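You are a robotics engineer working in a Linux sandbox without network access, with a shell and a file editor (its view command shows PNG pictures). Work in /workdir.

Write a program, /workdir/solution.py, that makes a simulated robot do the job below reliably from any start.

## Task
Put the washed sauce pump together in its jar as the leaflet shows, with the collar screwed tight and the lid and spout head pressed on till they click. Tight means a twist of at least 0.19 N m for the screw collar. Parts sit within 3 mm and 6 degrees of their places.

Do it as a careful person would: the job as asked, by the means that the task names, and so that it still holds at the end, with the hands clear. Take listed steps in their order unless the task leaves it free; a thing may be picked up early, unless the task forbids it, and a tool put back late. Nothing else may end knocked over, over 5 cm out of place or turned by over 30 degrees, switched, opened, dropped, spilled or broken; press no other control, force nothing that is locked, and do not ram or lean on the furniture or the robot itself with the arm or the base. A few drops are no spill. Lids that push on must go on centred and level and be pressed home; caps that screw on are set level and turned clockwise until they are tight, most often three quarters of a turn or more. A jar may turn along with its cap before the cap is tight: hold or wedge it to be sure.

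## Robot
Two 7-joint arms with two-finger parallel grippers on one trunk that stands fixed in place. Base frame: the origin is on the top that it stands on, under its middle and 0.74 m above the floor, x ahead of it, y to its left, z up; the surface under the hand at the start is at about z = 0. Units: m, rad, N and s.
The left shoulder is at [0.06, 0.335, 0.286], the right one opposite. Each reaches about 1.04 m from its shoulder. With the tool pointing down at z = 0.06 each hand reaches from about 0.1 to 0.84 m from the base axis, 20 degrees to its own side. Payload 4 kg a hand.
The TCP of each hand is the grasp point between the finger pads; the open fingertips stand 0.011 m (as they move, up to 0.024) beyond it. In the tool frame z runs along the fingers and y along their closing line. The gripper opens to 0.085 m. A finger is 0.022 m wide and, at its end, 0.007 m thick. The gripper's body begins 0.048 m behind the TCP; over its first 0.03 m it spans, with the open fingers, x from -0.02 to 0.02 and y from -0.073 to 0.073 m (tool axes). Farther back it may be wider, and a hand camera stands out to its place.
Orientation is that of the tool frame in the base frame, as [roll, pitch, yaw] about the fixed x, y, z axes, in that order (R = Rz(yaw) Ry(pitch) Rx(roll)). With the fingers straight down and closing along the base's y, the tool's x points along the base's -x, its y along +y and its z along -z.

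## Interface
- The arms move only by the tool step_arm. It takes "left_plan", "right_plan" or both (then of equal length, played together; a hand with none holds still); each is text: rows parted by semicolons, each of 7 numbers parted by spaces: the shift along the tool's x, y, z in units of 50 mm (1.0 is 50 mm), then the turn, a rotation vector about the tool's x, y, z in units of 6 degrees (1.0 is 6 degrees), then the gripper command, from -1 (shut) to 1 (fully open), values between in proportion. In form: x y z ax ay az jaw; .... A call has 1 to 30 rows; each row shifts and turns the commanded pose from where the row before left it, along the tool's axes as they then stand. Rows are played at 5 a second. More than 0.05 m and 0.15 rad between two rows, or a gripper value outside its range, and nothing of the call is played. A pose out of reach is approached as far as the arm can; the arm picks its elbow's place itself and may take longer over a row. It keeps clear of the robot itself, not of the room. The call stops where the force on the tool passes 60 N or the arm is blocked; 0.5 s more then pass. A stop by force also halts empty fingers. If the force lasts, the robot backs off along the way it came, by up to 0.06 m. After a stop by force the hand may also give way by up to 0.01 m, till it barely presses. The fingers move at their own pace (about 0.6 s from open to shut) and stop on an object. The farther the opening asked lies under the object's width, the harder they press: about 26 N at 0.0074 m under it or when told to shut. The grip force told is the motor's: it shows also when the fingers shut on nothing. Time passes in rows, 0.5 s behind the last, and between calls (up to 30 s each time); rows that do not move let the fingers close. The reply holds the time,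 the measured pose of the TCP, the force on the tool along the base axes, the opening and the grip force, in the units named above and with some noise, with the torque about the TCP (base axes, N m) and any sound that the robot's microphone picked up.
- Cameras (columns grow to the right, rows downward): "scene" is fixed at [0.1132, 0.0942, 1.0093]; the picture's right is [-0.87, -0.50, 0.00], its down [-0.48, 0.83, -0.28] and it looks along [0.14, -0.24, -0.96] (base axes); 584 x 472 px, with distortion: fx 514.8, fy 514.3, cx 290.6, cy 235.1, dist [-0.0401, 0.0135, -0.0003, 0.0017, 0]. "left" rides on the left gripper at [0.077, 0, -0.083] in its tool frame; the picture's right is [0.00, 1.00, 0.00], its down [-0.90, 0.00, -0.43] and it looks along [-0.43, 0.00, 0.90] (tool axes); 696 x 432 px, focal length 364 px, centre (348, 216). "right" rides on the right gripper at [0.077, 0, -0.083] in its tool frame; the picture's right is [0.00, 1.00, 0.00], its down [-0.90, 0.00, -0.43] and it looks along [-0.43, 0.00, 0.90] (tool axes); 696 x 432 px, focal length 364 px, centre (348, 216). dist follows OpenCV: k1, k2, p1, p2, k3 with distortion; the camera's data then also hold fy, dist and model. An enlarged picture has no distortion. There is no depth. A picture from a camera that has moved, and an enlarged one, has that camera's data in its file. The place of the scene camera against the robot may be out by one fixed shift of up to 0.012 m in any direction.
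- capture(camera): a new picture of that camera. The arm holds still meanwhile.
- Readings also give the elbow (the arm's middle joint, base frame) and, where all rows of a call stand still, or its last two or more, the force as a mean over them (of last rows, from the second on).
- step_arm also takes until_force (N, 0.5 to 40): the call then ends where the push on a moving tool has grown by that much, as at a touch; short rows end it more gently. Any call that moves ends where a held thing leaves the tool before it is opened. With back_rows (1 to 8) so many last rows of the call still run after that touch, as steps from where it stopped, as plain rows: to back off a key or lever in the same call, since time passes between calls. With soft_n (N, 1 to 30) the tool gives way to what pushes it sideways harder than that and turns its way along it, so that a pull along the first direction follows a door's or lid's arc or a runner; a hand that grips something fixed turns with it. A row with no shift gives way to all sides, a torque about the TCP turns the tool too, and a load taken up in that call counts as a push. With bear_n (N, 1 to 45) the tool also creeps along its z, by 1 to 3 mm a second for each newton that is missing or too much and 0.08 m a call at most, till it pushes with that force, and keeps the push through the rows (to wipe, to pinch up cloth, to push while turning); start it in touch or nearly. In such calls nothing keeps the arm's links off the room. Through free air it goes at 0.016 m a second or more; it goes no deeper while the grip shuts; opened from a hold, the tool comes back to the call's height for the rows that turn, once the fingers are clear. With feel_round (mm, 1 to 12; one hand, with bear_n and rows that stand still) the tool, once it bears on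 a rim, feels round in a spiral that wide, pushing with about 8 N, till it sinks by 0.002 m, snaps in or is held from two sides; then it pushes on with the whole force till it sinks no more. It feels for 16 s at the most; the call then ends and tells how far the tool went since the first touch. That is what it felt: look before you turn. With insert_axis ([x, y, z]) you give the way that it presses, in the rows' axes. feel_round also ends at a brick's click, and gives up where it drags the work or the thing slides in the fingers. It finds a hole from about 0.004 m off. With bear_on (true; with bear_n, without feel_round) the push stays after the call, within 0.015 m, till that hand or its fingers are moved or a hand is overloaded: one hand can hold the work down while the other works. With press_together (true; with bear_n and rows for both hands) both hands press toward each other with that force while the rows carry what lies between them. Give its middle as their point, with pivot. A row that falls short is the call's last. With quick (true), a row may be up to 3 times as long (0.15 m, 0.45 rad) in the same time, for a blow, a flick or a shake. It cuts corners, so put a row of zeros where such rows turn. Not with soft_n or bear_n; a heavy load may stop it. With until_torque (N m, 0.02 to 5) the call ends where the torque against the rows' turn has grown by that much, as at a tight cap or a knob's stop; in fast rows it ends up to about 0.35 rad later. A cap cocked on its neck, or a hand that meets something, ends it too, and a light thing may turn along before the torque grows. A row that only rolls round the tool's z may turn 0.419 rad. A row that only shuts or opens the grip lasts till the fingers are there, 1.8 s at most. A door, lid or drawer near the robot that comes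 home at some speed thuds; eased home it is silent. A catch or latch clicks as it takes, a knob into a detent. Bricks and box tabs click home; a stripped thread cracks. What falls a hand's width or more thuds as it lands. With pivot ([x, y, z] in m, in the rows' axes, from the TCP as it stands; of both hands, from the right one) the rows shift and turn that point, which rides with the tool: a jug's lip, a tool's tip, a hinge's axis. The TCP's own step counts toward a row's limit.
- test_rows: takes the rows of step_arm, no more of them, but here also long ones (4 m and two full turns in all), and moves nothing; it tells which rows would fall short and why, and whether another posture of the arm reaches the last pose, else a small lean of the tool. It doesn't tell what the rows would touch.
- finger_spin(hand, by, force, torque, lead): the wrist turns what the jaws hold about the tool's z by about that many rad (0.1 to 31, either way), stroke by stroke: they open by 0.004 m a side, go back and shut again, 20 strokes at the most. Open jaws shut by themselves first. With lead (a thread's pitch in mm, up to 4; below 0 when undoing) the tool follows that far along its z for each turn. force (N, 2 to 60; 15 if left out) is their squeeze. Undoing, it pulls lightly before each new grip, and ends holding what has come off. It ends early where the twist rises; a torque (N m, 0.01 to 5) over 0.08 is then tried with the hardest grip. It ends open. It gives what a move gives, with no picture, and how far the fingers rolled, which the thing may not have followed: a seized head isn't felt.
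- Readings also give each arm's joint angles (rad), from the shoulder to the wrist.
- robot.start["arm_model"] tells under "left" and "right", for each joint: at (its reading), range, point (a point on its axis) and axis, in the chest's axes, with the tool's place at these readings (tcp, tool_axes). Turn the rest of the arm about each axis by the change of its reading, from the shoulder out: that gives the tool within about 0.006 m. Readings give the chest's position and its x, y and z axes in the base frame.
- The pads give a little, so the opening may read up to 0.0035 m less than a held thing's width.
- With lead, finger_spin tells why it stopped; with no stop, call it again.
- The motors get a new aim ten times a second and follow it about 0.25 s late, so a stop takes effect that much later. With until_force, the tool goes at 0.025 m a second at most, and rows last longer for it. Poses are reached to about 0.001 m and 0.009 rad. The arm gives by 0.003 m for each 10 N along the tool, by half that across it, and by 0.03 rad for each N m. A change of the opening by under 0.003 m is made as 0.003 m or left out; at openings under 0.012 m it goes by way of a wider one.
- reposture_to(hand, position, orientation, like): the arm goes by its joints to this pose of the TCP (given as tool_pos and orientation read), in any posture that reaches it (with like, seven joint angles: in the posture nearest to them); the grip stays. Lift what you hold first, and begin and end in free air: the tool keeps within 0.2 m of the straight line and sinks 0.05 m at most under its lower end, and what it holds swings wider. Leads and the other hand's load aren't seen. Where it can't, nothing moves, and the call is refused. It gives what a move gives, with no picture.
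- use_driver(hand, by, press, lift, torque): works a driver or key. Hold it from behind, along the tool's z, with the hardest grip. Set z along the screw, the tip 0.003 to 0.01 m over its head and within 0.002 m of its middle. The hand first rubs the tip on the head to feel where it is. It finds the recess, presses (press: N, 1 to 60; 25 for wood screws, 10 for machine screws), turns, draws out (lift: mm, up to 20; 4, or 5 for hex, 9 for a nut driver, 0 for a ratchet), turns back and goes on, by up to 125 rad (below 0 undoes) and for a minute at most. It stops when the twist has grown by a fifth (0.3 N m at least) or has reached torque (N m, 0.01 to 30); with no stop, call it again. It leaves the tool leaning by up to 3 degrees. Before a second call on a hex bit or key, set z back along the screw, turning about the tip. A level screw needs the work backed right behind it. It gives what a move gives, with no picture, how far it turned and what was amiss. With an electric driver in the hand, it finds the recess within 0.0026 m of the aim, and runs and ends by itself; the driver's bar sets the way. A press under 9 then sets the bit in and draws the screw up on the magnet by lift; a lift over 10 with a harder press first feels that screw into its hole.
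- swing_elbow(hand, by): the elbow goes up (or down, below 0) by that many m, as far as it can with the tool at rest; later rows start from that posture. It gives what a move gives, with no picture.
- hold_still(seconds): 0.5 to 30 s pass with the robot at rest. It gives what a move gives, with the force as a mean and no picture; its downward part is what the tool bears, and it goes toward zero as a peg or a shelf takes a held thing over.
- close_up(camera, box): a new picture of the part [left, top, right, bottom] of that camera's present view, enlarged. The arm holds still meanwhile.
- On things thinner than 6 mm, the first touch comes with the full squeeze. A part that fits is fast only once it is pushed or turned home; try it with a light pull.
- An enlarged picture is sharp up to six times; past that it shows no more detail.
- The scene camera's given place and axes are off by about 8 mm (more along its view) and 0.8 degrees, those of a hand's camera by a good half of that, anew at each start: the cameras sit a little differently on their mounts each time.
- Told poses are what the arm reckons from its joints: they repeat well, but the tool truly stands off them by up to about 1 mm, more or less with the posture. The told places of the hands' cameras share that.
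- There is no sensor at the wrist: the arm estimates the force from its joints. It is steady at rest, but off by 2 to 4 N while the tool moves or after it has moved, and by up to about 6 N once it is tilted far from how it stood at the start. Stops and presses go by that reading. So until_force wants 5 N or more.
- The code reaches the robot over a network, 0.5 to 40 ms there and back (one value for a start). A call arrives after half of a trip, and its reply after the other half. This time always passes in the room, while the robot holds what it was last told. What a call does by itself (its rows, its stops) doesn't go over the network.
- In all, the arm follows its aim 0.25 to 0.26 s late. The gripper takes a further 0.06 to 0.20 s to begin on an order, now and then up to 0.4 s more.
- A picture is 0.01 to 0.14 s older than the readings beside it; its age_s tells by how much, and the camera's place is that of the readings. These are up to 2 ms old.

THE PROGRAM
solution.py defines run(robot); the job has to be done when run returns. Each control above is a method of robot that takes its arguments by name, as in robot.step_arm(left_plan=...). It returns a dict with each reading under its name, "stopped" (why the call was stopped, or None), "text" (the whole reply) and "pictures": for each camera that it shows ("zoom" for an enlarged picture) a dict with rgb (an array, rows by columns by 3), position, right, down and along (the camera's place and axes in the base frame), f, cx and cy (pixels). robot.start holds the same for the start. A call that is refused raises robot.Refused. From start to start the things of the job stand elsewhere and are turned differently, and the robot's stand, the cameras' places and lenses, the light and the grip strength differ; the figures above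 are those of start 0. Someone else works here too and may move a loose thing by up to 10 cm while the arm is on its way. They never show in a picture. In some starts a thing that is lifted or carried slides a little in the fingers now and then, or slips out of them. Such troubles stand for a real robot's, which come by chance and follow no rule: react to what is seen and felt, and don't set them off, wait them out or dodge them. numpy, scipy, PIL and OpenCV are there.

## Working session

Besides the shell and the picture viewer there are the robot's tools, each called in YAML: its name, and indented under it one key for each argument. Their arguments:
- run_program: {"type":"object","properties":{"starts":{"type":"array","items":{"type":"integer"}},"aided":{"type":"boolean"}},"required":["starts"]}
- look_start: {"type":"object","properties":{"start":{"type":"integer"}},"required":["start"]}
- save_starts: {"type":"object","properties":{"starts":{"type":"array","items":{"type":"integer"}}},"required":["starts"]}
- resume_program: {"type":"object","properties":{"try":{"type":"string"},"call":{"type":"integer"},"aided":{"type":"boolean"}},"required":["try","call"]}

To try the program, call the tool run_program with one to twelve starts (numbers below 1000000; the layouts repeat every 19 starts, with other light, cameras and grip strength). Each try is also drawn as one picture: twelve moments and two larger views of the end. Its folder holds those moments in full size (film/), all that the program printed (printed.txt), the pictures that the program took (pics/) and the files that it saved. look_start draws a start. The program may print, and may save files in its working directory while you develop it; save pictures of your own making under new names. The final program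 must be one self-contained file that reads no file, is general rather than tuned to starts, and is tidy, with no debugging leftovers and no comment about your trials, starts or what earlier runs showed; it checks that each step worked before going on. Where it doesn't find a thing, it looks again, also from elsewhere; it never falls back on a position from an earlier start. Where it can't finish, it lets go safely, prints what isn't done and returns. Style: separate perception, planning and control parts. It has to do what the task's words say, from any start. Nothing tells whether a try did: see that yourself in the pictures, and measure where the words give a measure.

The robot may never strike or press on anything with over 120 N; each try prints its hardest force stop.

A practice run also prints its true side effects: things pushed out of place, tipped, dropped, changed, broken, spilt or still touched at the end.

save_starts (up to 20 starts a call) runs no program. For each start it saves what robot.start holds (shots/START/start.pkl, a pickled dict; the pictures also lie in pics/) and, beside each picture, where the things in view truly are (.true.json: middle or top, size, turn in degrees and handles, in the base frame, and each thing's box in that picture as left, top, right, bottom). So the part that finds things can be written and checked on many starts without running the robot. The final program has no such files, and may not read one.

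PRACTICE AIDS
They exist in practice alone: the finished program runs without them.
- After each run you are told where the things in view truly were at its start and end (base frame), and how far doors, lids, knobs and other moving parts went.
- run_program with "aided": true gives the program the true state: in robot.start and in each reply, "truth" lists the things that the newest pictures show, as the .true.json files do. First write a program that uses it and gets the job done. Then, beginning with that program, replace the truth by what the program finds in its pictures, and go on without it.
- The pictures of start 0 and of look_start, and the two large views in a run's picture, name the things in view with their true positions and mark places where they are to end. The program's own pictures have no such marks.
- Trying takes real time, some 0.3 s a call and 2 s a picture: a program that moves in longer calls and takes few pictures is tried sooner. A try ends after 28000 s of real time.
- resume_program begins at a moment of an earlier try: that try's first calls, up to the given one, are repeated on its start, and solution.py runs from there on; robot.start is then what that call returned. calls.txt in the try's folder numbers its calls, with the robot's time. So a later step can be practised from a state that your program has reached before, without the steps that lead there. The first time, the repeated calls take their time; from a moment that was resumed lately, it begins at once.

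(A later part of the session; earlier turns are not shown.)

```bash
cd /workdir && cat src/30_edges.py src/35_finding.py
```

```text
# ======================================================================================
# Perception: fitting the shapes to the edges and colours of a picture
# ======================================================================================

EDGE_LEVEL = 4.0        # an edge this many times as strong as the picture's grain counts half
COLOURS = dict(         # least and greatest tint, measured from that of the table
    grey=((-0.8, -0.12), (-0.15, 0.12)), plain=((-0.8, -0.12), (0.3, 0.12)),
    blue=((-9, -9), (-0.7, 9)), yellow=((0, 0.15), (9, 9)), red=((0, -9), (9, -0.15)))


def tint_of(rgb):
    """For each pixel, red against blue and green against both, whatever its brightness."""
    red, green, blue = np.moveaxis(np.log(cv2.GaussianBlur(np.asarray(rgb, np.float32), (0, 0), 1.0) + 8), 2, 0)
    return np.dstack([red - blue, green - (red + blue) / 2])


def sample(image, pixels):
    return cv2.remap(image, np.asarray(pixels, np.float32), None, cv2.INTER_LINEAR)


class View:
    """A picture with the pose of its camera. Screens are the (shape, pose) that may stand in the way."""

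    def __init__(self, picture, pose, table_tint=0.0):
        self.rgb = np.asarray(picture["rgb"], np.float32)
        self.pose, self.screens, self.maps = pose, [], {}
        self.focal = float(picture["f"])
        self.centre = np.array([picture["cx"], picture["cy"]]) - 0.5
        self.size = np.array(self.rgb.shape[1::-1])
        self.tint = tint_of(self.rgb) - table_tint
        image = cv2.GaussianBlur(np.log(self.rgb + 25), (0, 0), 0.9)
        gx, gy = (cv2.Scharr(image, cv2.CV_32F, *order) / 32 for order in ((1, 0), (0, 1)))
        products = np.dstack([(gx * gx).sum(axis=2), (gx * gy).sum(axis=2), (gy * gy).sum(axis=2)])
        grain = np.median(products[..., 0] + products[..., 2])
        self.gradients = products / np.float32(np.clip(grain, 0.003 ** 2, 0.012 ** 2))

    @property
    def eye(self):
        return self.pose[:3, 3]

    def behind(self, screens):
        """The same view with these screens."""
        view = copy(self)
        view.screens = list(screens)
        return view

    def corrected(self, correction):
        """The same view from a camera that sits a little differently on its mount."""
        view = copy(self)
        view.pose = self.pose @ correction
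        return view

    def cleared(self, height):
        """The same view with no edges or colours left where its screens hide a level top."""
        columns, rows = np.meshgrid(*(np.arange(2, size, 4) for size in self.size))
        hidden = self.hidden(self.on_plane(np.column_stack([columns.ravel(), rows.ravel()]), height + MM))
        hidden = cv2.dilate(hidden.reshape(rows.shape).astype(np.uint8), np.ones((3, 3), np.uint8))
        hidden = cv2.resize(hidden, self.size, interpolation=cv2.INTER_NEAREST)[..., None] > 0
        view = self.behind([])
        view.gradients, view.tint, view.maps = self.gradients * ~hidden, np.where(hidden, np.nan, self.tint), {}
        return view

    def pixels(self, local):
        return local[..., :2] / np.maximum(local[..., 2:], 1e-3) * self.focal + self.centre

    def project(self, points):
        return self.pixels(transform(inverse(self.pose), points))

    def project_shifted(self, points, shifts):
        """The pixels of the points, one row for each shift."""
        local = transform(inverse(self.pose), points).astype(np.float32)
        moves = (shifts @ self.pose[:3, :3]).astype(np.float32)
        scale = self.focal / np.maximum(local[:, 2] + moves[:, 2:], 1e-3)
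        return cv2.merge([(local[:, i] + moves[:, i, None]) * scale + float(self.centre[i]) for i in (0, 1)])

    def on_plane(self, pixels, height):
        """Where the rays through these pixels meet a level plane."""
        slopes = (pixels - self.centre) / self.focal
        rays = np.column_stack([slopes, np.ones(len(slopes))]) @ self.pose[:3, :3].T
        return self.eye + rays * (height - self.eye[2]) / np.minimum(rays[:, 2:], -1e-3)

    def pixel_size(self, point):
        return np.linalg.norm(point - self.eye) / self.focal

    def covers(self, points):
        pixels = self.project(points)
        return np.all((pixels > 3) & (pixels < self.size - 4), axis=-1)

    def hidden(self, points):
        return hidden_from(self.eye, points, self.screens)

    def shows(self, points):
        return self.covers(points) & ~self.hidden(points)

    def directions(self, blur):
        """A map of the edges' directions, as doubled angles, spread over blur pixels."""
        if blur not in self.maps:
            xx, xy, yy = np.moveaxis(self.gradients, 2, 0)
            doubled = np.dstack([xx - yy, 2 * xy]) / (xx + yy + EDGE_LEVEL ** 2)[..., None]
            self.maps[blur] = cv2.GaussianBlur(doubled, (0, 0), blur)
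        return self.maps[blur]

    def coloured(self, colour):
        """A map that is 1 where the picture has this colour, -1 where it has another, and 0 where it is cleared."""
        if colour not in self.maps:
            least, greatest = COLOURS[colour]
            within = np.all((self.tint > least) & (self.tint < greatest), axis=2)
            self.maps[colour] = np.where(np.isnan(self.tint[..., 0]), 0, 2 * within - 1).astype(np.float32)
        return self.maps[colour]


def visible_edges(shape, pose, view, spacing):
    """The shape's edges that nothing hides: points in its own frame and normals in the picture."""
    points, tangents = shape.edges(transform(inverse(pose), view.eye), spacing)
    seen = ~view.hidden(transform(pose, points))
    points, tangents = points[seen], tangents[seen]
    along = unit(view.project(transform(pose, points + 1e-4 * tangents)) - view.project(transform(pose, points)))
    return points, along[:, ::-1] * [1, -1]


@dataclass
class Matches:
    """Edge points of a shape and the edges of a picture that lie next to them."""
    view: View
    points: np.ndarray
    normals: np.ndarray
    pixels: np.ndarray
    weights: np.ndarray

    def misses(self, camera_from_shape):
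        """How far each point is from its edge, in m at the point."""
        local = transform(camera_from_shape, self.points)
        return ((self.view.pixels(local) - self.pixels) * self.normals).sum(axis=1) * local[:, 2] / self.view.focal

    def residuals(self, camera_from_shape, scale):
        """Misses whose squares grow slowly beyond the scale, so that stray edges count for little."""
        misses = self.misses(camera_from_shape)
        weights = self.weights * 40 / max(self.weights.sum(), 20)
        return np.sign(misses) * np.sqrt(weights * np.log1p((misses / scale) ** 2))


def match_edges(shape, pose, view, reach, spacing=1.2 * MM):
    """Looks across each visible edge point, reach metres either way, for the picture's nearest clear edge."""
    points, normals = visible_edges(shape, pose, view, spacing)
    covered = view.covers(transform(pose, points))
    points, normals = points[covered], normals[covered]
    if len(points) == 0:
        return Matches(view, points, normals, normals, np.zeros(0))
    span = max(reach / view.pixel_size(transform(pose, points).mean(axis=0)), 1.5)
    offsets = np.arange(-np.ceil(span) - 1, np.ceil(span) + 2)
    start = view.project(transform(pose, points))
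    xx, xy, yy = np.moveaxis(sample(view.gradients, start[:, None] + offsets[:, None] * normals[:, None]), 2, 0)
    nx, ny = normals[:, :1], normals[:, 1:]
    energy = np.maximum(xx * nx * nx + 2 * xy * nx * ny + yy * ny * ny, 0)
    strength = np.sqrt(energy)
    before, middle, after = strength[:, :-2], strength[:, 1:-1], strength[:, 2:]
    clear = (energy / (xx + yy + 1e-6)) ** 4 * energy / (energy + EDGE_LEVEL ** 2)
    merit = clear[:, 1:-1] * ((middle > before) & (middle >= after))
    rows = np.arange(len(points))
    best = np.argmax(merit * np.exp(-0.5 * (offsets[1:-1] / (0.7 * span)) ** 2), axis=1)
    b, m, a = before[rows, best], middle[rows, best], after[rows, best]
    offset = offsets[1:-1][best] + np.clip(0.5 * (a - b) / np.maximum(2 * m - a - b, 1e-6), -0.5, 0.5)
    return Matches(view, points, normals, start + offset[:, None] * normals, merit[rows, best])


@dataclass
class Fit:
    """Where a thing was found, and the share of its visible edges that the picture bears out."""
    pose: np.ndarray
    support: float


def judge(thing, pose, view):
    """How well the view bears out that the thing is at the pose."""
    tolerance = max(0.4 * MM, thing.shape.radius / 100, 1.2 * view.pixel_size(thing.middle(pose)))
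    found = match_edges(thing.shape, pose, view, tolerance)
    close = np.abs(found.misses(inverse(view.pose) @ pose)) < tolerance
    points = transform(pose, thing.shape.surface)
    points = points[view.shows(points)]
    if len(close) < 15 or len(points) == 0:
        return Fit(pose, 0.0)
    colour_share = (sample(view.coloured(thing.colour), view.project(points[:, None])) > 0).mean()
    return Fit(pose, float((found.weights * close).mean() * min(2 * colour_share, 1)))


def refine(thing, pose, view, frame, spread, reach):
    """Moves the thing onto edges within reach. Spread tells how free each shift and turn in the frame is."""
    spread, step, to_camera = np.asarray(spread, float), np.zeros(6), inverse(view.pose)
    for scale in np.geomspace(reach, max(reach / 8, 0.3 * MM), 4):
        found = match_edges(thing.shape, displaced(pose, step * spread, frame), view, scale)

        def residuals(values):
            return [*found.residuals(to_camera @ displaced(pose, values * spread, frame), scale / 2), *values]

        step = least_squares(residuals, step, max_nfev=8).x
    return judge(thing, displaced(pose, step * spread, frame), view)


def edge_scores(thing, pose, view, shifts, blur):
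    """For each shifted copy of the pose, a rough score of its edges that forgives errors of blur metres."""
    points, normals = visible_edges(thing.shape, pose, view, max(2.5 * MM, blur))
    if len(points) < 8:
        return np.zeros(len(shifts))
    blur = max(round(2 * blur / view.pixel_size(thing.middle(pose))) / 2, 1.0)
    doubled = np.stack([normals[:, 0] ** 2 - normals[:, 1] ** 2, 2 * normals[:, 0] * normals[:, 1]], axis=1)
    found = sample(view.directions(blur), view.project_shifted(transform(pose, points), shifts))
    return found.reshape(len(shifts), -1) @ doubled.ravel() / len(points)


def search(thing, pose, view, shifts, blur):
    scores = edge_scores(thing, pose, view, shifts, blur)
    return Fit(shifted(pose, shifts[np.argmax(scores)]), float(scores.max()))


def best_of(fits):
    return max(fits, key=lambda fit: fit.support)


def lattice(reach, step, directions=(AHEAD, LEFT)):
    """Shifts along the directions, as far as reach either way."""
    run = np.arange(-np.ceil(reach / step), np.ceil(reach / step) + 1) * step
    return np.array(list(product(run, repeat=len(directions)))) @ np.array(directions)


def is_standing(pose):
    return tilt_of(pose) < 0.5


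def turns_of(thing, pose, step, reach=np.pi):
    """The pose and its turns about the vertical that differ by step metres at the thing's rim."""
    period = 2 * np.pi if abs(pose[2, 2]) < 0.9 else thing.period
    rim = np.linalg.norm((transform(pose, thing.shape.surface) - thing.middle(pose))[:, :2], axis=1).max()
    reach = min(reach, period / 2)
    count = int(np.ceil(reach * rim / step))
    angles = np.linspace(-reach, reach, 2 * count + 1)[int(0 < period == 2 * reach):]
    return [turned(pose, angle, thing.middle(pose)) for angle in angles]
def glance(thing, pose, views, shifts):
    """Like search, over several wide views, where it also counts that the thing stands out by its colour."""
    totals, counts = np.zeros((2, len(shifts)))
    for view in views:
        pixels = view.project_shifted(transform(pose, thing.shape.samples), shifts)
        inside = sample(view.coloured(thing.colour), pixels)
        shares = (inside != 0).mean(axis=1)
        counts += shares
        likely = (inside > 0).mean(axis=1) > 0.1 + 0.25 * shares
        if likely.any():
            around = sample(view.coloured(thing.colour), 2 * pixels[likely] - pixels[likely].mean(axis=1)[:, None])
            totals[likely] += ((around < 0).mean(axis=1) - (inside[likely] < 0).mean(axis=1)) / 2 * shares[likely]
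            totals[likely] += edge_scores(thing, pose, view, shifts[likely], 0.6 * thing.coarse_step)
    scores = totals / (counts + 0.5)
    return Fit(shifted(pose, shifts[np.argmax(scores)]), float(scores.max()))


def rate(thing, pose, views):
    """How well wide views, taken together, bear out that the thing is near the pose. None if they cannot tell."""
    shares = np.array([view.shows(transform(pose, thing.shape.samples)).mean() for view in views])
    clearest = [i for i in np.argsort(-shares)[:3] if shares[i] > 0.4]
    if shares[clearest].sum() < 0.75:
        return None
    fits = [fit_resting(thing, pose, views[i], 8 * MM) for i in clearest]
    looks = [glance(thing, fit.pose, [views[i]], np.zeros((1, 3))).support for i, fit in zip(clearest, fits)]
    return Fit(best_of(fits).pose, float(np.mean([fit.support for fit in fits]) + np.mean(looks)) / 2)


def scan(thing, lies, views, region, height=0.0):
    """The places, the best first, where wide views show the thing in one of these lies on a level top."""
    tile, places, cleared = 0.12, [], [view.cleared(height) for view in views]
    shifts = lattice(tile / 2, thing.coarse_step)
    poses = [pose for lie in lies for pose in turns_of(thing, raised(lie, height), 2.5 * thing.coarse_step)]
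    for x, y in product(*(np.arange(low, high, tile) + tile / 2 for low, high in region)):
        points = thing.middle(poses[0]) + (x, y, 0) + shifts
        near = [view for view in cleared if view.covers(points).any()]
        if any(sample(view.coloured(thing.colour), view.project(points[None])).max() > 0 for view in near):
            places += [glance(thing, shifted(pose, (x, y, 0)), near, shifts) for pose in poses]
    return distinct(thing, filter(None, (rate(thing, fit.pose, views) for fit in distinct(thing, places)[:4])))


def distinct(thing, fits):
    """The fits, the best first, without those that lie right next to a better one."""
    kept = []
    for fit in sorted(fits, key=lambda fit: -fit.support):
        middle = thing.middle(fit.pose)
        if fit.support > 0 and all(np.linalg.norm(middle - thing.middle(other.pose)) > 0.01 for other in kept):
            kept.append(fit)
    return kept


def fit_resting(thing, guess, view, reach):
    """The best fit, within reach of the guess, of a thing that rests on a level top."""
    step = max(reach / 8, MM)
    swing = np.pi if thing.shape.radius < 0.04 else 1.5 * reach / thing.shape.radius
    rough = best_of(search(thing, pose, view, lattice(reach, step), step)
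                    for pose in turns_of(thing, guess, 3 * step, swing)).pose
    frame = make_pose(thing.middle(rough), rough[:3, :3])
    if is_standing(rough):
        return refine(thing, rough, view, frame, (0.01, 0.01, 0.4 * MM, 0.003, 0.003, 0.5), 2 * step)
    return refine(thing, rough, view, frame, (0.005, 0.005, 0.005, 0.1, 0.1, 0.5), 2 * step)


def fit_held(thing, guess, view, pads):
    """The best fit of a thing that may have slid down or swung between the pads, whose frame is given."""
    slides = np.outer(np.arange(-4, 21) * MM, -guess[:3, 2])
    swung = [displaced(guess, (0, 0, 0, 0, angle, 0), pads) for angle in np.linspace(-0.2, 0.2, 17)]
    rough = best_of(search(thing, pose, view, slides, MM) for pose in swung).pose
    return best_of(refine(thing, pose, view, pads, (0.7 * MM, 0.5 * MM, 5 * MM, 0.01, 0.05, 0.03), 2 * MM)
                   for pose in (guess, rough))


def fit_threaded(thing, guess, view, rise):
    """The best fit of a thing that stands on the upright axis of the guess, up to rise above it."""
    poses = [raised(pose, height) for pose in turns_of(thing, guess, 6 * MM, np.pi * (thing.shape.radius < 0.04))
             for height in np.arange(0, rise, 2 * MM)]
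    rough = best_of(search(thing, pose, view, lattice(MM, MM), MM) for pose in poses).pose
    top = make_pose(transform(rough, 2 * thing.shape.middle * UP))
    return refine(thing, rough, view, top, (0.5 * MM, 0.5 * MM, 5 * MM, 0.02, 0.02, 0.2), 2 * MM)


def calibrate(thing, guess, views):
    """The correction of a camera's mount, and the pose of a thing on the table, that explain all its views."""
    spread = np.array([0.005, 0.005, 0.005, 0.008, 0.008, 0.008, 0.02, 0.02, 0.0005, 0.002, 0.002, 0.1])

    def unpack(values):
        steps = values * spread
        return make_pose(steps[:3], turn(steps[3:6])), displaced(guess, steps[6:], guess)

    def residuals(values):
        correction, pose = unpack(values)
        return np.concatenate([found.residuals(inverse(view.pose @ correction) @ pose, scale / 2)
                               for view, found in zip(views, matches)] + [values])

    values, matches = np.zeros(12), []
    for view in views:
        rough = fit_resting(thing, guess, view, 0.02).pose
        alone = refine(thing, rough, view, rough, (0.02, 0.02, 0.01, 0.01, 0.01, 0.1), 3 * MM)
        matches.append(match_edges(thing.shape, alone.pose, view, MM))
    for scale, reach in zip(np.array([10, 3, 1.5, 0.8, 0.4]) * MM, np.array([3, 1.5, 0.8, 0.4, 0.4]) * MM):
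        values = least_squares(residuals, values, max_nfev=10).x
        correction, pose = unpack(values)
        matches = [match_edges(thing.shape, pose, view.corrected(correction), reach) for view in views]
    return correction, Fit(pose, float(np.median([judge(thing, pose, view.corrected(correction)).support
                                                  for view in views])))


def face_label(jar, views):
    """The jar's pose, turned by quarters so that its -y wall is the one with the most print on it."""
    across, up = np.meshgrid(np.arange(-36, 36, 0.5) * MM, np.arange(47, 60) * MM)
    wall = np.column_stack([across.ravel(), np.full(across.size, -0.0603), up.ravel()])

    def print_on(pose):
        points, amounts = transform(pose, wall), []
        for view in views:
            if unit(view.eye - points.mean(axis=0)) @ -pose[:3, 1] > 0.1 and view.shows(points).all():
                shades = np.log(sample(view.rgb, view.project(points).reshape(*up.shape, 2))[..., 1] + 10)
                amounts.append(cv2.morphologyEx(shades, cv2.MORPH_BLACKHAT, np.ones((1, 13), np.uint8)).mean())
        return np.median(amounts) if amounts else 0.025

    return max((turned(jar, quarter * np.pi / 2) for quarter in range(4)), key=print_on)


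class Camera:
    """The camera on one hand. Its pose follows from that of the tool, read at rest."""

    def __init__(self, robot, arm):
        self.robot, self.arm, self.table_tint = robot, arm, None
        picture = robot.start["pictures"][arm.side]
        axes = Rotation.from_matrix(np.column_stack([picture[axis] for axis in ("right", "down", "along")]))
        self.mount = inverse(arm.pose) @ make_pose(picture["position"], axes.as_matrix())
        self.lens = View(picture, np.eye(4))

    def look(self):
        self.arm.settle()
        picture = self.robot.capture(camera=self.arm.side)["pictures"][self.arm.side]
        if self.table_tint is None:
            view, table = View(picture, self.arm.pose @ self.mount), lattice(0.15, 0.01) + self.arm.pose[:3, 3] * (1, 1, 0)
            self.table_tint = np.median(sample(view.tint, view.project(table[None, view.covers(table)]))[0], axis=0)
        return View(picture, self.arm.pose @ self.mount, self.table_tint)

    def zoom(self, points, margin):
        """An enlarged view of the points, with margin metres to spare around them."""
        self.arm.settle()
        pose = self.arm.pose @ self.mount
        local = transform(inverse(pose), points)
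        pixels, spare = self.lens.project(local), margin / self.lens.pixel_size(local.mean(axis=0))
        low, high = np.clip([pixels.min(axis=0) - spare, pixels.max(axis=0) + spare], 0, self.lens.size)
        size = self.lens.size * max(*(high - low) / self.lens.size, 1 / 6)
        corner = np.clip((low + high - size) / 2, 0, self.lens.size - size)
        box = [int(value) for value in (*corner, *(corner + size))]
        return View(self.robot.close_up(camera=self.arm.side, box=box)["pictures"]["zoom"], pose, self.table_tint)
```

```bash
cd /workdir && cat src/50_planning.py src/60_control.py
```

```text
# ======================================================================================
# Planning: where the hands can go, and how a part is best taken and put down
# ======================================================================================

SIDES = dict(left=1, right=-1)
UPPER_ARM, FOREARM, WRIST = 0.4207, 0.3144, 0.3095
JOINT_SIGNS = dict(left=np.array([-1, 1, 1, 1, 1, 1, 1]), right=np.array([1, 1, -1, 1, -1, 1, -1]))
TRAVEL_HEIGHT = 0.32    # an empty hand passes over everything at this height
PAD = 0.008             # a part is held this far behind the fingertips
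YAWS = np.arange(24) * np.pi / 12


def joints_for(side, pose):
    """The joint angles that bring the tool to the pose with the elbow up."""
    span = pose[:3, 3] - WRIST * pose[:3, 2] - (0.06, 0.3354 * SIDES[side], 0.2859)
    swing = np.arctan2(span[1], span[0])
    elbow = np.arccos(np.clip((span @ span - UPPER_ARM ** 2 - FOREARM ** 2) / (2 * UPPER_ARM * FOREARM), -1, 1))
    lean = np.arctan2(np.hypot(*span[:2]), span[2])
    lean -= np.arctan2(FOREARM * np.sin(elbow), UPPER_ARM + FOREARM * np.cos(elbow))
    wrist = turn([0, -lean - elbow, 0]) @ turn([0, 0, -swing]) @ pose[:3, :3] @ np.diag([-1, -1, 1])
    twist = wrap(np.arctan2(wrist[1, 2], wrist[0, 2]), np.pi)
    wrist = turn([0, 0, -twist]) @ wrist
    bend, roll = np.arctan2(wrist[0, 2], wrist[2, 2]), np.arctan2(wrist[1, 0], wrist[1, 1])
    return np.array([swing, lean, 0, elbow, twist, bend, roll]) * JOINT_SIGNS[side]


def leeway(side, pose):
    """How far the joints are from their limits at the pose; below 0 it is out of reach."""
    swing, _, _, elbow, twist, bend, roll = np.abs(joints_for(side, pose))
    return min(elbow - 0.3, 2.53 - elbow, 2.04 - bend, 2.9 - roll, 1.3 - twist, 2.2 - swing)


def strain(side, pose):
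    """A cost for working at the pose and straight above it; infinite where the arm cannot."""
    least = min(leeway(side, pose), leeway(side, overhead(pose)))
    outward = SIDES[side] * transform(pose, [(0, 0, 0), (0, 0, -WRIST)])[:, 1]
    if least < 0.04 or outward.min() < -0.28 or outward[1] > 0.64:      # the other hand and the wall are there
        return np.inf
    return 3 * max(0.2 - least, 0) + 0.12 * abs(joints_for(side, pose)[6]) + 3 * max(-outward[0], 0)


def overhead(pose):
    return raised(pose, max(TRAVEL_HEIGHT - pose[2, 3], 0))


def clearance(pose, boxes, obstacles):
    """The least gap, up to 3 cm, between boxes that ride on the tool and the obstacles, which are points."""
    local = transform(inverse(pose), obstacles)
    around = Box(np.min([box.low for box in boxes], axis=0), np.max([box.high for box in boxes], axis=0))
    local = local[around.gap(local) < 0.03]
    return min(box.gap(local).min(initial=0.03) for box in boxes)


def lowest_point(pose, boxes):
    return transform(pose, np.vstack([box.corners for box in boxes]))[:, 2].min()


def lookouts(side, far=False):
    """Poses from which a hand's camera sees its half of the table; the first is where the hand waits."""
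    places = [(0.33, 0.44, -90, 0), (0.33, 0.2, -90, 0), (0.33, 0.0, -90, 0), (0.33, 0.1, 0, 15)]
    if far:
        places += [(0.34, 0.3, 90, 0), (0.45, 0.45, 20, 0), (0.26, 0.55, 180, 0), (0.3, 0.12, 180, 0)]
    sign = SIDES[side]
    return [tool_pose((x, sign * y, 0.38), sign * np.radians(yaw), np.radians(pitch)) for x, y, yaw, pitch in places]


def calibration_poses(side, jar):
    """Poses that show the jar from all round, from near by and from farther off."""
    facing = np.arctan2(jar[1, 3] - 0.3354 * SIDES[side], jar[0, 3] - 0.06) + np.pi
    rolls = np.array([-2.35, -0.8, 0.8, 2.35]) * SIDES[side]
    far = [tool_pose(jar[:3, 3] + TRAVEL_HEIGHT * UP - 0.1 * heading(yaw), yaw) for yaw in facing + rolls]
    near = [tool_pose(jar[:3, 3] + 0.17 * UP, yaw) for yaw in facing - rolls]
    return [pose for pose in far + near if leeway(side, pose) > 0]


def viewpoint(side, joints, points, screens, obstacles):
    """A pose high over the points from which the hand's camera sees them well, near the present joint angles."""
    target, hand = points.mean(axis=0), hand_boxes(0.085)

    def cost(pose):
        if leeway(side, pose) < 0.04 or clearance(pose, hand, obstacles) < 0.025:
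            return np.inf
        hidden = hidden_from(transform(pose, (0.077, 0, -0.083)), points, screens).mean()
        return 10 * hidden + 6 * (1 + pose[2, 2]) + 0.2 * np.abs(joints_for(side, pose) - joints).max()

    poses = [tool_pose(target + (TRAVEL_HEIGHT - target[2]) * (UP - np.tan(pitch) * heading(yaw)), yaw, pitch)
             for yaw in YAWS[::2] for pitch in (0, 0.3, 0.6)]
    best = min(poses, key=cost)
    if np.isinf(cost(best)):
        raise Trouble("the camera cannot be brought over it")
    return best


def fingers_down(side, joints, point, opening):
    """The pose, near the present joint angles, that has the fingertips straight down at the point."""
    poses = [tool_pose(point + fingertip(opening) * UP, yaw) for yaw in YAWS]
    best = min(poses, key=lambda pose: strain(side, pose) + 0.3 * abs(joints_for(side, pose)[6] - joints[6]))
    if np.isinf(strain(side, best)):
        raise Trouble("the hand cannot stand straight over it")
    return best


@dataclass
class Grasp:
    """A way to take a part: the hand, its pose, the width that it closes on and how wide it comes."""
    side: str
    tool: np.ndarray
    width: float
    opening: float
    cost: float


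def grasps(part, pose, obstacles):
    """The ways to take the part from above where it lies, the cheapest first."""
    body, axis = transform(pose, part.thing.shape.surface), pose[:3, 2]
    if is_standing(pose):
        width, centre = part.width, transform(pose, (part.hold + PAD) * UP)
        lean, floor, pitches = turn_onto(UP, axis), centre[2] - PAD, (0, 0.2, 0.35, 0.5, -0.2, -0.35)
    elif part.waist:
        width, centre = part.waist[0], transform(pose, part.waist[1] * UP)
        lean, floor, pitches = np.eye(3), body[:, 2].min() + 2 * MM, np.linspace(-0.78, 0.78, 7)
    else:
        return []
    yaws = YAWS if abs(axis[2]) > 0.7 else np.arctan2(axis[1], axis[0]) + np.array([0, np.pi])
    fingers, found = hand_boxes(width)[4:], []
    for yaw, pitch in product(yaws, pitches):
        tool = make_pose(centre, lean @ tool_pose(centre, yaw, pitch)[:3, :3])
        tool = shifted(tool, (PAD - fingertip(width)) * tool[:3, 2])
        tool = raised(tool, max(floor - lowest_point(tool, fingers), 0))
        strains = {side: strain(side, tool) for side in SIDES}
        if np.isinf(min(strains.values())) or clearance(tool, hand_boxes(width + 8 * MM), body) < 1.5 * MM:
            continue
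        for spare in (0.02, 0.01):
            hand = hand_boxes(width + spare)
            gap = min(clearance(raised(tool, height), hand, obstacles) for height in (0, 0.03, 0.06, 0.1))
            if gap > 2 * MM and lowest_point(tool, hand[:4]) > 8 * MM:
                cost = 3 * abs(pitch) + 0.5 * (pitch < 0) + 200 * max(0.012 - gap, 0) + 100 * (0.02 - spare)
                found += [Grasp(side, tool, width, width + spare, cost + strains[side]) for side in SIDES]
    return sorted((grasp for grasp in found if np.isfinite(grasp.cost)), key=lambda grasp: grasp.cost)


def plan_transfer(part, pose, goals_for, obstacles):
    """The cheapest grasp, and the tool's pose at the goal. goals_for(grasp) gives (the part's pose, a cost)."""
    best, least = None, np.inf
    for grasp in grasps(part, pose, obstacles):
        hand = hand_boxes(grasp.opening)
        for goal, cost in goals_for(grasp) if grasp.cost < least else ():
            tool = goal @ inverse(pose) @ grasp.tool
            drop = max(2 * MM - lowest_point(tool, hand), 0)
            cost += grasp.cost + 100 * drop
            if cost < least and drop < 0.015:
                tool = raised(tool, drop)
                cost += strain(grasp.side, tool)
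                cost += 0.2 * abs(joints_for(grasp.side, tool)[6] - joints_for(grasp.side, grasp.tool)[6])
                if cost < least and all(clearance(raised(tool, z), hand, obstacles) > 5 * MM for z in (0, 0.05, 0.1)):
                    best, least = (grasp, tool), cost
    if best is None:
        raise Trouble("neither hand can take it where it lies")
    return best


def plan_insertion(part, pose, jar, top, obstacles):
    """A transfer to the jar, whose parts so far reach up to top. The spout is to point over the label."""
    height = max(part.seat, top - part.hold)
    quarters = [turned(raised(jar, height), quarter * np.pi / 2) for quarter in range(4)]
    if part.name == "spout":
        goals = zip(quarters, (0, 6, 6, 6))
    elif part.name == "lid":
        goals = zip(quarters, (0, 0, 0, 0))
    else:
        goals = ((upright(*jar[:2, 3], height, yaw), 0) for yaw in YAWS[::2])
    goals = list(goals)
    return plan_transfer(part, pose, lambda grasp: goals, obstacles)


def free_spots(part, pose, obstacles):
    """Places on the table with room for the part and the fingers, the nearest first."""
    spots = [spot for spot in product(np.arange(0.24, 0.5, 0.06), np.arange(-0.42, 0.43, 0.06))
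             if np.linalg.norm(obstacles[:, :2] - spot, axis=1).min() > 0.04 + part.thing.shape.radius / 2]
    return sorted(spots, key=lambda spot: np.linalg.norm(pose[:2, 3] - spot))


def plan_righting(part, pose, obstacles):
    """A transfer that stands a fallen part up on a free spot, or that lays an overturned one on its side."""
    spots = free_spots(part, pose, obstacles)

    def goals_for(grasp):
        if abs(pose[2, 2]) < 0.7:
            turns = [turn_onto(pose[:3, 2], UP)]
        else:
            turns = [turn(sign * np.pi / 2 * grasp.tool[:3, 1]) for sign in (-1, 1)]
        for rotation in turns:
            lie, lean = part.thing.shape.resting(rotation @ pose[:3, :3]), np.arccos(-rotation[2] @ grasp.tool[:3, 2])
            for spot, yaw in product(spots[:8] + spots[8::4], YAWS[::2]):
                yield upright(*spot, 0, yaw) @ lie, 2 * lean ** 2 + 3 * np.linalg.norm(pose[:2, 3] - spot)

    return plan_transfer(part, pose, goals_for, obstacles)


def route(side, start, end, boxes, obstacles):
    """Poses that lead from over the start to over the end at the lowest safe height, or None."""
    twist = wrap(np.arctan2(*end[1::-1, 1]) - np.arctan2(*start[1::-1, 1]))
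    for spin in (twist, twist - np.copysign(2 * np.pi, twist)):
        for height in np.arange(max(start[2, 3], end[2, 3]), 0.45, 0.015):
            first, last = raised(start, height - start[2, 3]), turned(raised(end, height - end[2, 3]), -spin)
            count = int(max(distance(first, last) / 0.015, (angle_between(first, last) + abs(spin)) / 0.12)) + 2
            path = [turned(blend(first, last, share), share * spin) for share in np.linspace(0, 1, count)]
            if any(leeway(side, pose) < 0 for pose in path):
                break
            if all(clearance(pose, boxes, obstacles) > 0.025 for pose in path):
                return path
    return None


def lowest_release(tool, hand, obstacles, reach):
    """How far, up to reach, the tool can sink from this pose before the hand comes too near anything."""
    for depth in np.arange(0, reach, MM):
        if clearance(raised(tool, -depth - MM), hand, obstacles) < 1.5 * MM:
            return depth
    return reach

# ======================================================================================
# Control
# ======================================================================================

class Arm:
    """One arm: its latest readings, the pose that it was last sent to, and its moves."""
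    ROW_SHIFT, ROW_TURN, ROWS_PER_CALL = 0.05, np.radians(6), 30
    WIDEST = 0.085

    def __init__(self, robot, side):
        self.robot, self.side, self.heard = robot, side, []
        self.read(robot.start)
        self.aim, self.asked_opening = self.pose, min(self.opening, self.WIDEST)

    def read(self, reply):
        """Takes in a reply. Returns why its call was stopped, or None."""
        rotation = Rotation.from_euler("xyz", reply[f"{self.side}_orientation"]).as_matrix()
        self.pose = make_pose(reply[f"{self.side}_tool_pos"], rotation)
        self.force = np.array(reply[f"{self.side}_force"])
        self.twist = reply[f"{self.side}_ft_torque"][2]
        self.joints = np.array(reply[f"{self.side}_joint angles"])
        self.opening = reply[f"{self.side}_opening"]
        self.heard += [sound for sound in ("snap", "pop", "thud") if re.search(f"heard:.*{sound}", reply["text"])]
        self.at_rest = False
        return reply["stopped"]

    def row(self, start, end):
        step = inverse(start) @ end
        numbers = [*step[:3, 3] / self.ROW_SHIFT, *rotvec_of(step[:3, :3]) / self.ROW_TURN,
                   2 * self.asked_opening / self.WIDEST - 1]
        return " ".join(f"{number:.6f}" for number in numbers)

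    def follow(self, poses, **options):
        """Plays one row for each pose. Returns why it stopped early, or None."""
        for first in range(0, len(poses), self.ROWS_PER_CALL):
            part = [self.aim, *poses[first:first + self.ROWS_PER_CALL]]
            plan = "; ".join(self.row(a, b) for a, b in zip(part, part[1:]))
            stopped = self.read(self.robot.step_arm(**{f"{self.side}_plan": plan}, **options))
            strayed = distance(self.pose, part[-1]) > 0.012 or angle_between(self.pose, part[-1]) > 0.06
            self.aim = self.pose if stopped or strayed else part[-1]
            if stopped or strayed:
                return stopped or "the arm fell short"
        return None

    def line(self, goals, step):
        poses = []
        for start, end in zip([self.aim, *goals], goals):
            count = int(max(distance(start, end) / step - 1e-6, angle_between(start, end) / 0.13)) + 1
            poses += [blend(start, end, (i + 1) / count) for i in range(count)]
        return poses

    def move(self, *goals, step=0.03, rest=0):
        """Goes straight from goal to goal by step metres a row, then stays there for rest rows."""
        stopped = self.follow(self.line(goals, step) + [goals[-1]] * rest)
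        if stopped:
            raise Trouble(stopped)

    def feel(self, goal, force, step=5 * MM):
        """Goes straight for the goal till the push has grown by force. Returns whether it was stopped."""
        return bool(self.follow(self.line([goal], step), until_force=force))

    def trim(self, goal):
        """Makes up for what the tool stands off the goal that it was sent to."""
        for _ in range(2):
            self.settle()
            if distance(self.pose, goal) < 0.25 * MM and angle_between(self.pose, goal) < 0.003:
                break
            self.move(goal @ inverse(self.pose) @ self.aim)

    def travel(self, goal):
        """Rises, swings over the table by its joints and comes down to the goal."""
        if distance(self.aim, overhead(self.aim)) > MM:
            self.move(overhead(self.aim))
        above = overhead(goal)
        stopped = self.read(self.robot.reposture_to(
            hand=self.side, position=above[:3, 3].tolist(), like=joints_for(self.side, above).tolist(),
            orientation=Rotation.from_matrix(above[:3, :3]).as_euler("xyz").tolist()))
        self.aim = self.pose if stopped else above
        if stopped:
            raise Trouble(stopped)
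        if distance(above, goal) > MM:
            self.move(goal)

    def set_fingers(self, opening):
        self.asked_opening = float(np.clip(opening, 0, self.WIDEST))
        self.follow([self.aim] * 5)

    def holds(self, width):
        return self.asked_opening == 0 and abs(self.opening - width) < 4.5 * MM

    def screw(self, angle, pitch, twist):
        """Turns what lies between the fingers clockwise, stroke by stroke. Returns whether the twist was reached."""
        stopped = self.read(self.robot.finger_spin(hand=self.side, by=angle, force=20, torque=twist, lead=pitch / MM))
        self.aim, self.asked_opening = self.pose, self.opening
        return "twist" in (stopped or "")

    def settle(self):
        if not self.at_rest:
            self.read(self.robot.hold_still(seconds=0.5))
            self.at_rest = True
```

```bash
cd /workdir && cat src/70_bench.py src/80_job.py
```

```text
# ======================================================================================
# The job
# ======================================================================================

CLEARLY_SEEN = 0.33     # the least support of a fit in an enlarged view
LIKELY = 0.2            # the least rating of a place in wide views
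TABLE = ((-0.02, 0.82), (-0.72, 0.72))
WORKTOP = ((0.04, 0.64), (-0.6, 0.6))


class Bench:
    """The two hands with their cameras, and where they have seen the things."""

    def __init__(self, robot):
        self.arms = {side: Arm(robot, side) for side in SIDES}
        self.cameras = {side: Camera(robot, arm) for side, arm in self.arms.items()}
        self.side, self.poses, self.stack = None, {}, ["jar"]

    @property
    def arm(self):
        return self.arms[self.side]

    @property
    def top(self):
        """How high the jar and the parts in it reach."""
        return max(THINGS[name].shape.heights(self.poses[name])[1] for name in self.stack)

    def screens(self, *but):
        return FIXTURES + [(THINGS[name].shape, pose) for name, pose in self.poses.items() if name not in but]

    def obstacles(self, *but):
        return np.vstack([transform(pose, shape.surface) for shape, pose in self.screens(*but)])

    def use(self, side):
        """Makes this hand the working one, while the other waits out of the way."""
        if side != self.side:
            other, = set(SIDES) - {side}
            self.arms[other].travel(lookouts(other)[0])
            self.side = side

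    def past_fingers(self, view):
        return view.behind([(Shape(*hand_boxes(self.arm.opening)[4:]), self.arm.pose)])

    def look(self):
        return self.past_fingers(self.cameras[self.side].look())

    def zoom(self, name, pose, margin=0.012):
        """An enlarged view of the thing at the pose, behind all else that is known."""
        points = transform(pose, THINGS[name].shape.surface)
        camera = self.cameras[self.side]
        open_to_view = ~hidden_from((self.arm.pose @ camera.mount)[:3, 3], points, self.screens(name))
        view = self.past_fingers(camera.zoom(points[open_to_view] if open_to_view.any() else points, margin))
        return view.behind(view.screens + self.screens(name))

    def tour(self, far=False):
        """Wide views of the table from both hands."""
        views = []
        for side in sorted(SIDES, key=lambda side: side != self.side):
            self.use(side)
            for pose in lookouts(side, far):
                self.arm.travel(pose)
                views.append(self.look())
        return views

    def place(self, name, pose):
        """Notes a thing's pose. The jar and its lid take along all that is in them."""
        if name in self.stack and name in self.poses:
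            old = self.poses[name]
            quarter_turn = THINGS[name].period
            moved = upright(*pose[:2, 3], old[2, 3], yaw_of(old) + wrap(yaw_of(pose) - yaw_of(old), quarter_turn))
            self.poses.update({member: moved @ inverse(old) @ self.poses[member] for member in self.stack})
        else:
            self.poses[name] = pose

    def measure(self, name, guess, reach=0.008):
        """The pose of a resting thing near the guess, from where the hand is now, or None."""
        fit = fit_resting(THINGS[name], guess, self.zoom(name, guess, reach + 0.004), reach)
        return fit.pose if fit.support > CLEARLY_SEEN else None

    def confirm(self, name, guess):
        """Looks closely from above whether the thing is near the guess, and notes its pose if so."""
        points = transform(guess, THINGS[name].shape.samples)
        sideways = points[:, 1].mean()
        self.use(self.side if SIDES[self.side] * sideways > -0.05 else "left" if sideways > 0 else "right")
        self.arm.travel(viewpoint(self.side, self.arm.joints, points, self.screens(name, *self.stack[1:]), self.obstacles()))
        pose = self.measure(name, guess, 0.014)
        if pose is not None:
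            self.place(name, pose)
        return pose is not None

    def candidates(self, name, views, region):
        """Where the wide views may show the thing: on the table, or fallen onto the jar."""
        thing = THINGS[name]
        views = [view.behind(view.screens + self.screens(*(self.stack if name in self.stack else [name])))
                 for view in views]
        if name in self.stack:
            places = scan(thing, thing.lies, views, region, self.poses[name][2, 3] if name in self.poses else 0.0)
        else:
            shelf = 0.106 if "lid" in self.stack else 0.096
            places = scan(thing, thing.lies, views, region)
            places += scan(thing, thing.lies, views, np.add.outer(self.poses["jar"][:2, 3], (-0.06, 0.05)), shelf)
        return [fit.pose for fit in distinct(thing, places) if fit.support > LIKELY]

    def locate(self, name):
        """Looks at a thing where it was last seen. If it is not there, searches ever more widely."""
        if name in self.poses and self.confirm(name, self.poses[name]):
            return
        for take_views, region in ((lambda: [self.look()], WORKTOP), (self.tour, WORKTOP),
                                   (lambda: self.tour(far=True), TABLE)):
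            if any(self.confirm(name, guess) for guess in self.candidates(name, take_views(), region)[:3]):
                return
        raise Trouble(f"the {name} is nowhere to be seen")

    def review(self, views, *but):
        """Brings the places of the loose things up to date, as far as the wide views can tell."""
        for name, thing in THINGS.items():
            if name in self.stack or name in but:
                continue
            screened = [view.behind(view.screens + self.screens(name)) for view in views]
            known = name in self.poses
            if known and (rate(thing, self.poses[name], screened) or Fit(None, 1)).support > LIKELY / 2:
                continue
            if known or len(views) > 1:
                places = scan(thing, thing.lies if known else thing.lies[:1], screened,
                              ((0.45, 0.8), (-0.36, 0.36)) if name == "leaflet" else WORKTOP)
                if places and places[0].support > LIKELY:
                    self.poses[name] = places[0].pose

    def survey(self):
        """Finds the jar, sets both cameras true on it, and then finds all else."""
        self.use("left")
        self.arm.travel(lookouts("left")[0])
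        self.locate("jar")
        jar_views = []
        for side in sorted(SIDES, key=lambda side: side != self.side):
            self.use(side)
            jar_views += self.calibrate_camera()
        views = self.tour()
        self.review(views)
        jar_views = [view.behind(view.screens + self.screens("jar")) for view in jar_views + views]
        self.poses["jar"] = face_label(self.poses["jar"], jar_views)

    def calibrate_camera(self):
        """Finds how the working hand's camera truly sits. Returns the views of the jar that this took."""
        for _ in range(3):
            views = []
            for pose in calibration_poses(self.side, self.poses["jar"]):
                self.arm.travel(pose)
                views.append(self.zoom("jar", self.poses["jar"], 0.02))
            correction, fit = calibrate(THINGS["jar"], self.poses["jar"], views)
            if fit.support > 0.45:
                self.cameras[self.side].mount = self.cameras[self.side].mount @ correction
                self.place("jar", fit.pose)
                return [view.corrected(correction) for view in views]
            self.locate("jar")
        raise Trouble(f"the {self.side} hand's views of the jar do not agree")
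class Assembly:
    """Puts the parts in, one by one, and looks after each step whether it has worked."""
    ROUNDS = 12             # of looking and acting, for one part
    HOVER = 0.05            # a hand stops this far over its goal to look
    CARRY_STEP = 0.015
    HOME = 1.8 * MM         # a part that is seen this near its place counts as home
    TIGHT = 0.28            # N m

    def __init__(self, bench):
        self.bench, self.grasp, self.hold, self.source = bench, None, None, None

    @property
    def arm(self):
        return self.bench.arm

    def install(self, part):
        bench = self.bench
        for _ in range(self.ROUNDS):
            try:
                if self.is_threaded(part) and self.drive_home(part):
                    bench.stack.append(part.name)
                    return
                bench.locate(part.name)
                bench.review([bench.look()], part.name, "leaflet")
                if is_standing(bench.poses[part.name]):
                    self.insert(part)
                else:
                    self.set_upright(part)
            except Trouble as trouble:
                print(f"{part.name}: {trouble}")
                self.let_go(part)
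                bench.locate("lid" if "lid" in bench.stack else "jar")
        raise Trouble(f"the {part.name} would not go in")

    # Taking, carrying and putting down

    def pick(self, part, grasp):
        """Comes down on the part, looks once more that it is still there, and grips it."""
        bench, thing, tool = self.bench, part.thing, grasp.tool
        bench.use(grasp.side)
        self.arm.set_fingers(grasp.opening)
        self.arm.travel(raised(tool, self.HOVER))
        for height in (self.HOVER, 0):
            if height == 0 and self.arm.feel(tool, 10):
                raise Trouble("the hand met something on its way down")
            old = bench.poses[part.name]
            pose = bench.measure(part.name, old, 0.008 if height else 0.004)
            if pose is None:
                raise Trouble("it is no longer where it was seen")
            bench.place(part.name, pose)
            tool = shifted(tool, (thing.middle(pose) - thing.middle(old)) * (1, 1, 0))
        self.arm.move(tool, step=2 * MM)
        self.arm.set_fingers(0)
        self.arm.settle()
        self.grasp, self.source, self.hold = grasp, tool, inverse(self.arm.pose) @ pose
        self.check_hold(part)

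    def check_hold(self, part):
        self.bench.poses[part.name] = self.arm.pose @ self.hold
        if not self.arm.holds(self.grasp.width):
            raise Trouble("it is not between the fingers")

    def carry(self, part, goal):
        """Takes the held part up, across and down to the tool's goal."""
        body = transform(self.hold, part.thing.shape.surface)
        boxes = hand_boxes(self.grasp.width) + [Box(body.min(axis=0), body.max(axis=0))]
        start = raised(self.arm.aim, 0.03)
        path = route(self.arm.side, start, goal, boxes, self.bench.obstacles(part.name))
        if path:
            self.arm.move(*path, goal, step=self.CARRY_STEP)
        else:
            self.arm.travel(goal)
        self.check_hold(part)

    def measure_hold(self, part):
        """Looks how the part sits between the fingers."""
        self.arm.settle()
        guess = self.arm.pose @ self.hold
        pads = self.arm.pose @ make_pose((fingertip(self.grasp.width) - PAD) * UP)
        fit = fit_held(part.thing, guess, self.bench.zoom(part.name, guess, 0.015), pads)
        if fit.support > CLEARLY_SEEN * 0.6 and part.name != "ball":
            self.hold = inverse(self.arm.pose) @ fit.pose
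        self.check_hold(part)

    def release(self, part):
        """Opens the fingers and draws them up past the part."""
        pose = self.bench.poses[part.name] = self.arm.pose @ self.hold
        opening, self.grasp = self.grasp.opening, None
        self.arm.set_fingers(opening)
        self.arm.move(raised(self.arm.aim, max(part.thing.shape.heights(pose)[1] + 0.05 - self.arm.aim[2, 3], 0.02)),
                      step=self.CARRY_STEP)

    def put_down(self, part, tool):
        """Carries the part to where the tool's pose lets it rest on the table, and leaves it there."""
        self.carry(part, raised(tool, 0.03))
        self.arm.feel(tool, 6, step=3 * MM)
        self.release(part)

    def let_go(self, part):
        """After trouble: puts back what is still held, and brings the hand up into free air."""
        if self.grasp and self.arm.holds(self.grasp.width):
            try:
                self.put_down(part, self.source)
            except Trouble as trouble:
                print(f"{part.name}: {trouble}")
        if self.grasp:
            self.bench.poses[part.name] = self.arm.pose @ self.hold
            self.arm.set_fingers(self.grasp.opening)
            self.grasp = None
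        self.arm.move(overhead(self.arm.aim))

    def set_upright(self, part):
        grasp, tool = plan_righting(part, self.bench.poses[part.name], self.bench.obstacles(part.name))
        self.pick(part, grasp)
        self.put_down(part, tool)

    # Putting in

    def line_up(self, part):
        """The tool's pose that has the held part upright on the axis of its host, with its bottom at z = 0."""
        bench = self.bench
        self.measure_hold(part)
        host = bench.measure(part.host, bench.poses[part.host], 0.005)
        if host is None:
            raise Trouble(f"the {part.host} is not where it was")
        if THINGS[part.host].period:
            bench.place(part.host, host)
        mouth = transform(host, 2 * THINGS[part.host].shape.middle[2] * UP)
        yaw = yaw_of(self.arm.pose @ self.hold)
        if part.snaps:
            yaw += wrap(yaw_of(bench.poses["jar"]) - yaw, np.pi / 2)
        return upright(*mouth[:2], 0, yaw) @ inverse(self.hold)

    def insert(self, part):
        """Fetches a standing part and lowers it into or onto the parts before it."""
        bench, pose = self.bench, self.bench.poses[part.name]
        grasp, tool = plan_insertion(part, pose, bench.poses["jar"], bench.top, bench.obstacles(part.name, *bench.stack))
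        self.pick(part, grasp)
        tool = raised(tool, -(tool @ self.hold)[2, 3])
        hover, mouth = bench.top + self.HOVER, THINGS[part.host].shape.heights(bench.poses[part.host])[1]
        self.carry(part, raised(tool, hover))
        for _ in range(3):
            planned, tool = tool, self.line_up(part)
            if distance(planned, tool) > 4 * MM or angle_between(planned, tool) > 0.1:
                self.arm.move(raised(tool, hover), step=5 * MM)
                tool = self.line_up(part)
            if self.lower(part, tool, mouth):
                return self.release(part)
            self.arm.move(raised(tool, hover), step=self.CARRY_STEP)
        raise Trouble(f"it catches on the {part.host}")

    def lower(self, part, tool, mouth):
        """Lowers the held part as far as it goes and the fingers have room. Returns whether it has gone in."""
        arm, bench = self.arm, self.bench
        ready = raised(tool, mouth + 4 * MM)
        arm.move(raised(tool, bench.top + 0.015), step=0.01)
        if not arm.feel(ready, 8):
            arm.trim(ready)
            hand = hand_boxes(self.grasp.width) + hand_boxes(self.grasp.opening)
            reach = mouth + 4 * MM - part.seat + (8 if part.snaps else 2) * MM
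            bottom = raised(arm.aim, -lowest_release(ready, hand, bench.obstacles(part.name), reach))
            touched = arm.feel(bottom, 8, step=3 * MM)
            self.check_hold(part)
            height = bench.poses[part.name][2, 3]
            if part.snaps and height < mouth - 4 * MM:
                arm.feel(bottom, 22, step=MM)
            return not touched or height < max(mouth - 5 * MM, part.seat + 1.5 * MM)
        self.check_hold(part)
        return False

    # Driving home

    def is_threaded(self, part):
        """Whether a part that was last known to be over the jar now sits on its axis; notes its pose if so."""
        bench, last = self.bench, self.bench.poses.get(part.name)
        if last is None or ground_distance(last, bench.poses["jar"]) > 0.02:
            return False
        seat = upright(*bench.poses["jar"][:2, 3], part.seat - part.thread, yaw_of(last))
        top = max(part.thing.shape.heights(last)[1], bench.top)
        tool = fingers_down(bench.side, self.arm.joints, seat[:3, 3] * (1, 1, 0) + (top + 0.04) * UP, self.arm.opening)
        sunk = part.thing.shape.heights(seat)[1] < bench.poses[part.host][2, 3] + 2 * THINGS[part.host].shape.middle[2] - 0.02 and part.host == "barrel"
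        if sunk:
            tool = shifted(tool, -0.077 * tool[:3, 0])
        self.arm.travel(tool)
        rise = 0.0 if sunk else last[2, 3] - seat[2, 3]
        view = bench.zoom(part.name, raised(seat, min(rise, 0.01)), 0.012 + rise / 2)
        fit = fit_threaded(part.thing, seat, view, max(rise, 0) + 3 * MM)
        if fit.support > CLEARLY_SEEN * 0.6:
            bench.poses[part.name] = fit.pose
        return fit.support > CLEARLY_SEEN * 0.6

    def is_home(self, part):
        pose = self.bench.poses[part.name]
        return abs(pose[2, 3] - part.seat + part.thread) < self.HOME and tilt_of(pose) < 0.06

    def drive_home(self, part):
        """Presses or screws down a part that sits on the axis. Returns whether it is then seen to be home."""
        if part.thread:
            self.screw_down(part)
        elif part.snaps or (part.press is not None and not self.is_home(part)):
            self.press(part)
        else:
            return part.press is None or self.is_home(part)
        return self.is_threaded(part) and self.is_home(part)

    def press(self, part):
        pose = self.bench.poses[part.name]
        top = transform(pose, 2 * part.thing.shape.middle[2] * UP)
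        tool = fingers_down(self.arm.side, self.arm.joints, top, part.press)
        self.arm.set_fingers(part.press)
        self.arm.travel(raised(tool, 0.015))
        if not self.arm.feel(raised(tool, 2 * MM), 8):
            self.arm.feel(raised(tool, part.seat - pose[2, 3] - 0.014), 28 if part.snaps else 15,
                          step=MM if part.snaps else 2 * MM)
        self.arm.move(raised(tool, 0.04))

    def screw_down(self, part):
        """Screws the part down, then feels in small steps that it is tight."""
        arm, pose = self.arm, self.bench.poses[part.name]
        tool = fingers_down(arm.side, np.zeros(7), pose[:3, 3] + part.hold * UP, part.width)
        arm.set_fingers(part.width + 0.016)
        arm.travel(raised(tool, self.HOVER))
        if arm.feel(tool, 10):
            raise Trouble("the hand met something on its way down")
        arm.trim(tool)
        if not any(arm.screw(20, 3 * MM, 0.25) for _ in range(3)):
            raise Trouble("it turns without getting tight")
        arm.move(turned(arm.aim, 0.6), turned(arm.aim, 0.55), rest=3)
        idle, twists = arm.twist, []
        arm.set_fingers(0)
        while len(twists) < 12 and not (len(twists) > 2 and np.mean(twists[-3:]) > self.TIGHT):
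            arm.move(turned(arm.aim, -0.015), rest=3)
            twists.append(abs(arm.twist - idle))
        arm.set_fingers(part.width + 0.016)
        arm.move(raised(arm.aim, self.HOVER), step=self.CARRY_STEP)
        if np.mean(twists[-3:]) <= self.TIGHT:
            raise Trouble("it is not tight yet")


def run(robot):
    bench = Bench(robot)
    assembly = Assembly(bench)
    try:
        bench.survey()
        for part in PARTS:
            assembly.install(part)
            print(f"The {part.name} is in.")
    except Trouble as trouble:
        missing = [part.name for part in PARTS if part.name not in bench.stack]
        print(f"Stopped: {trouble}. Not put in: {', '.join(missing)}.")
    for side, arm in bench.arms.items():
        arm.travel(lookouts(side)[0])
```

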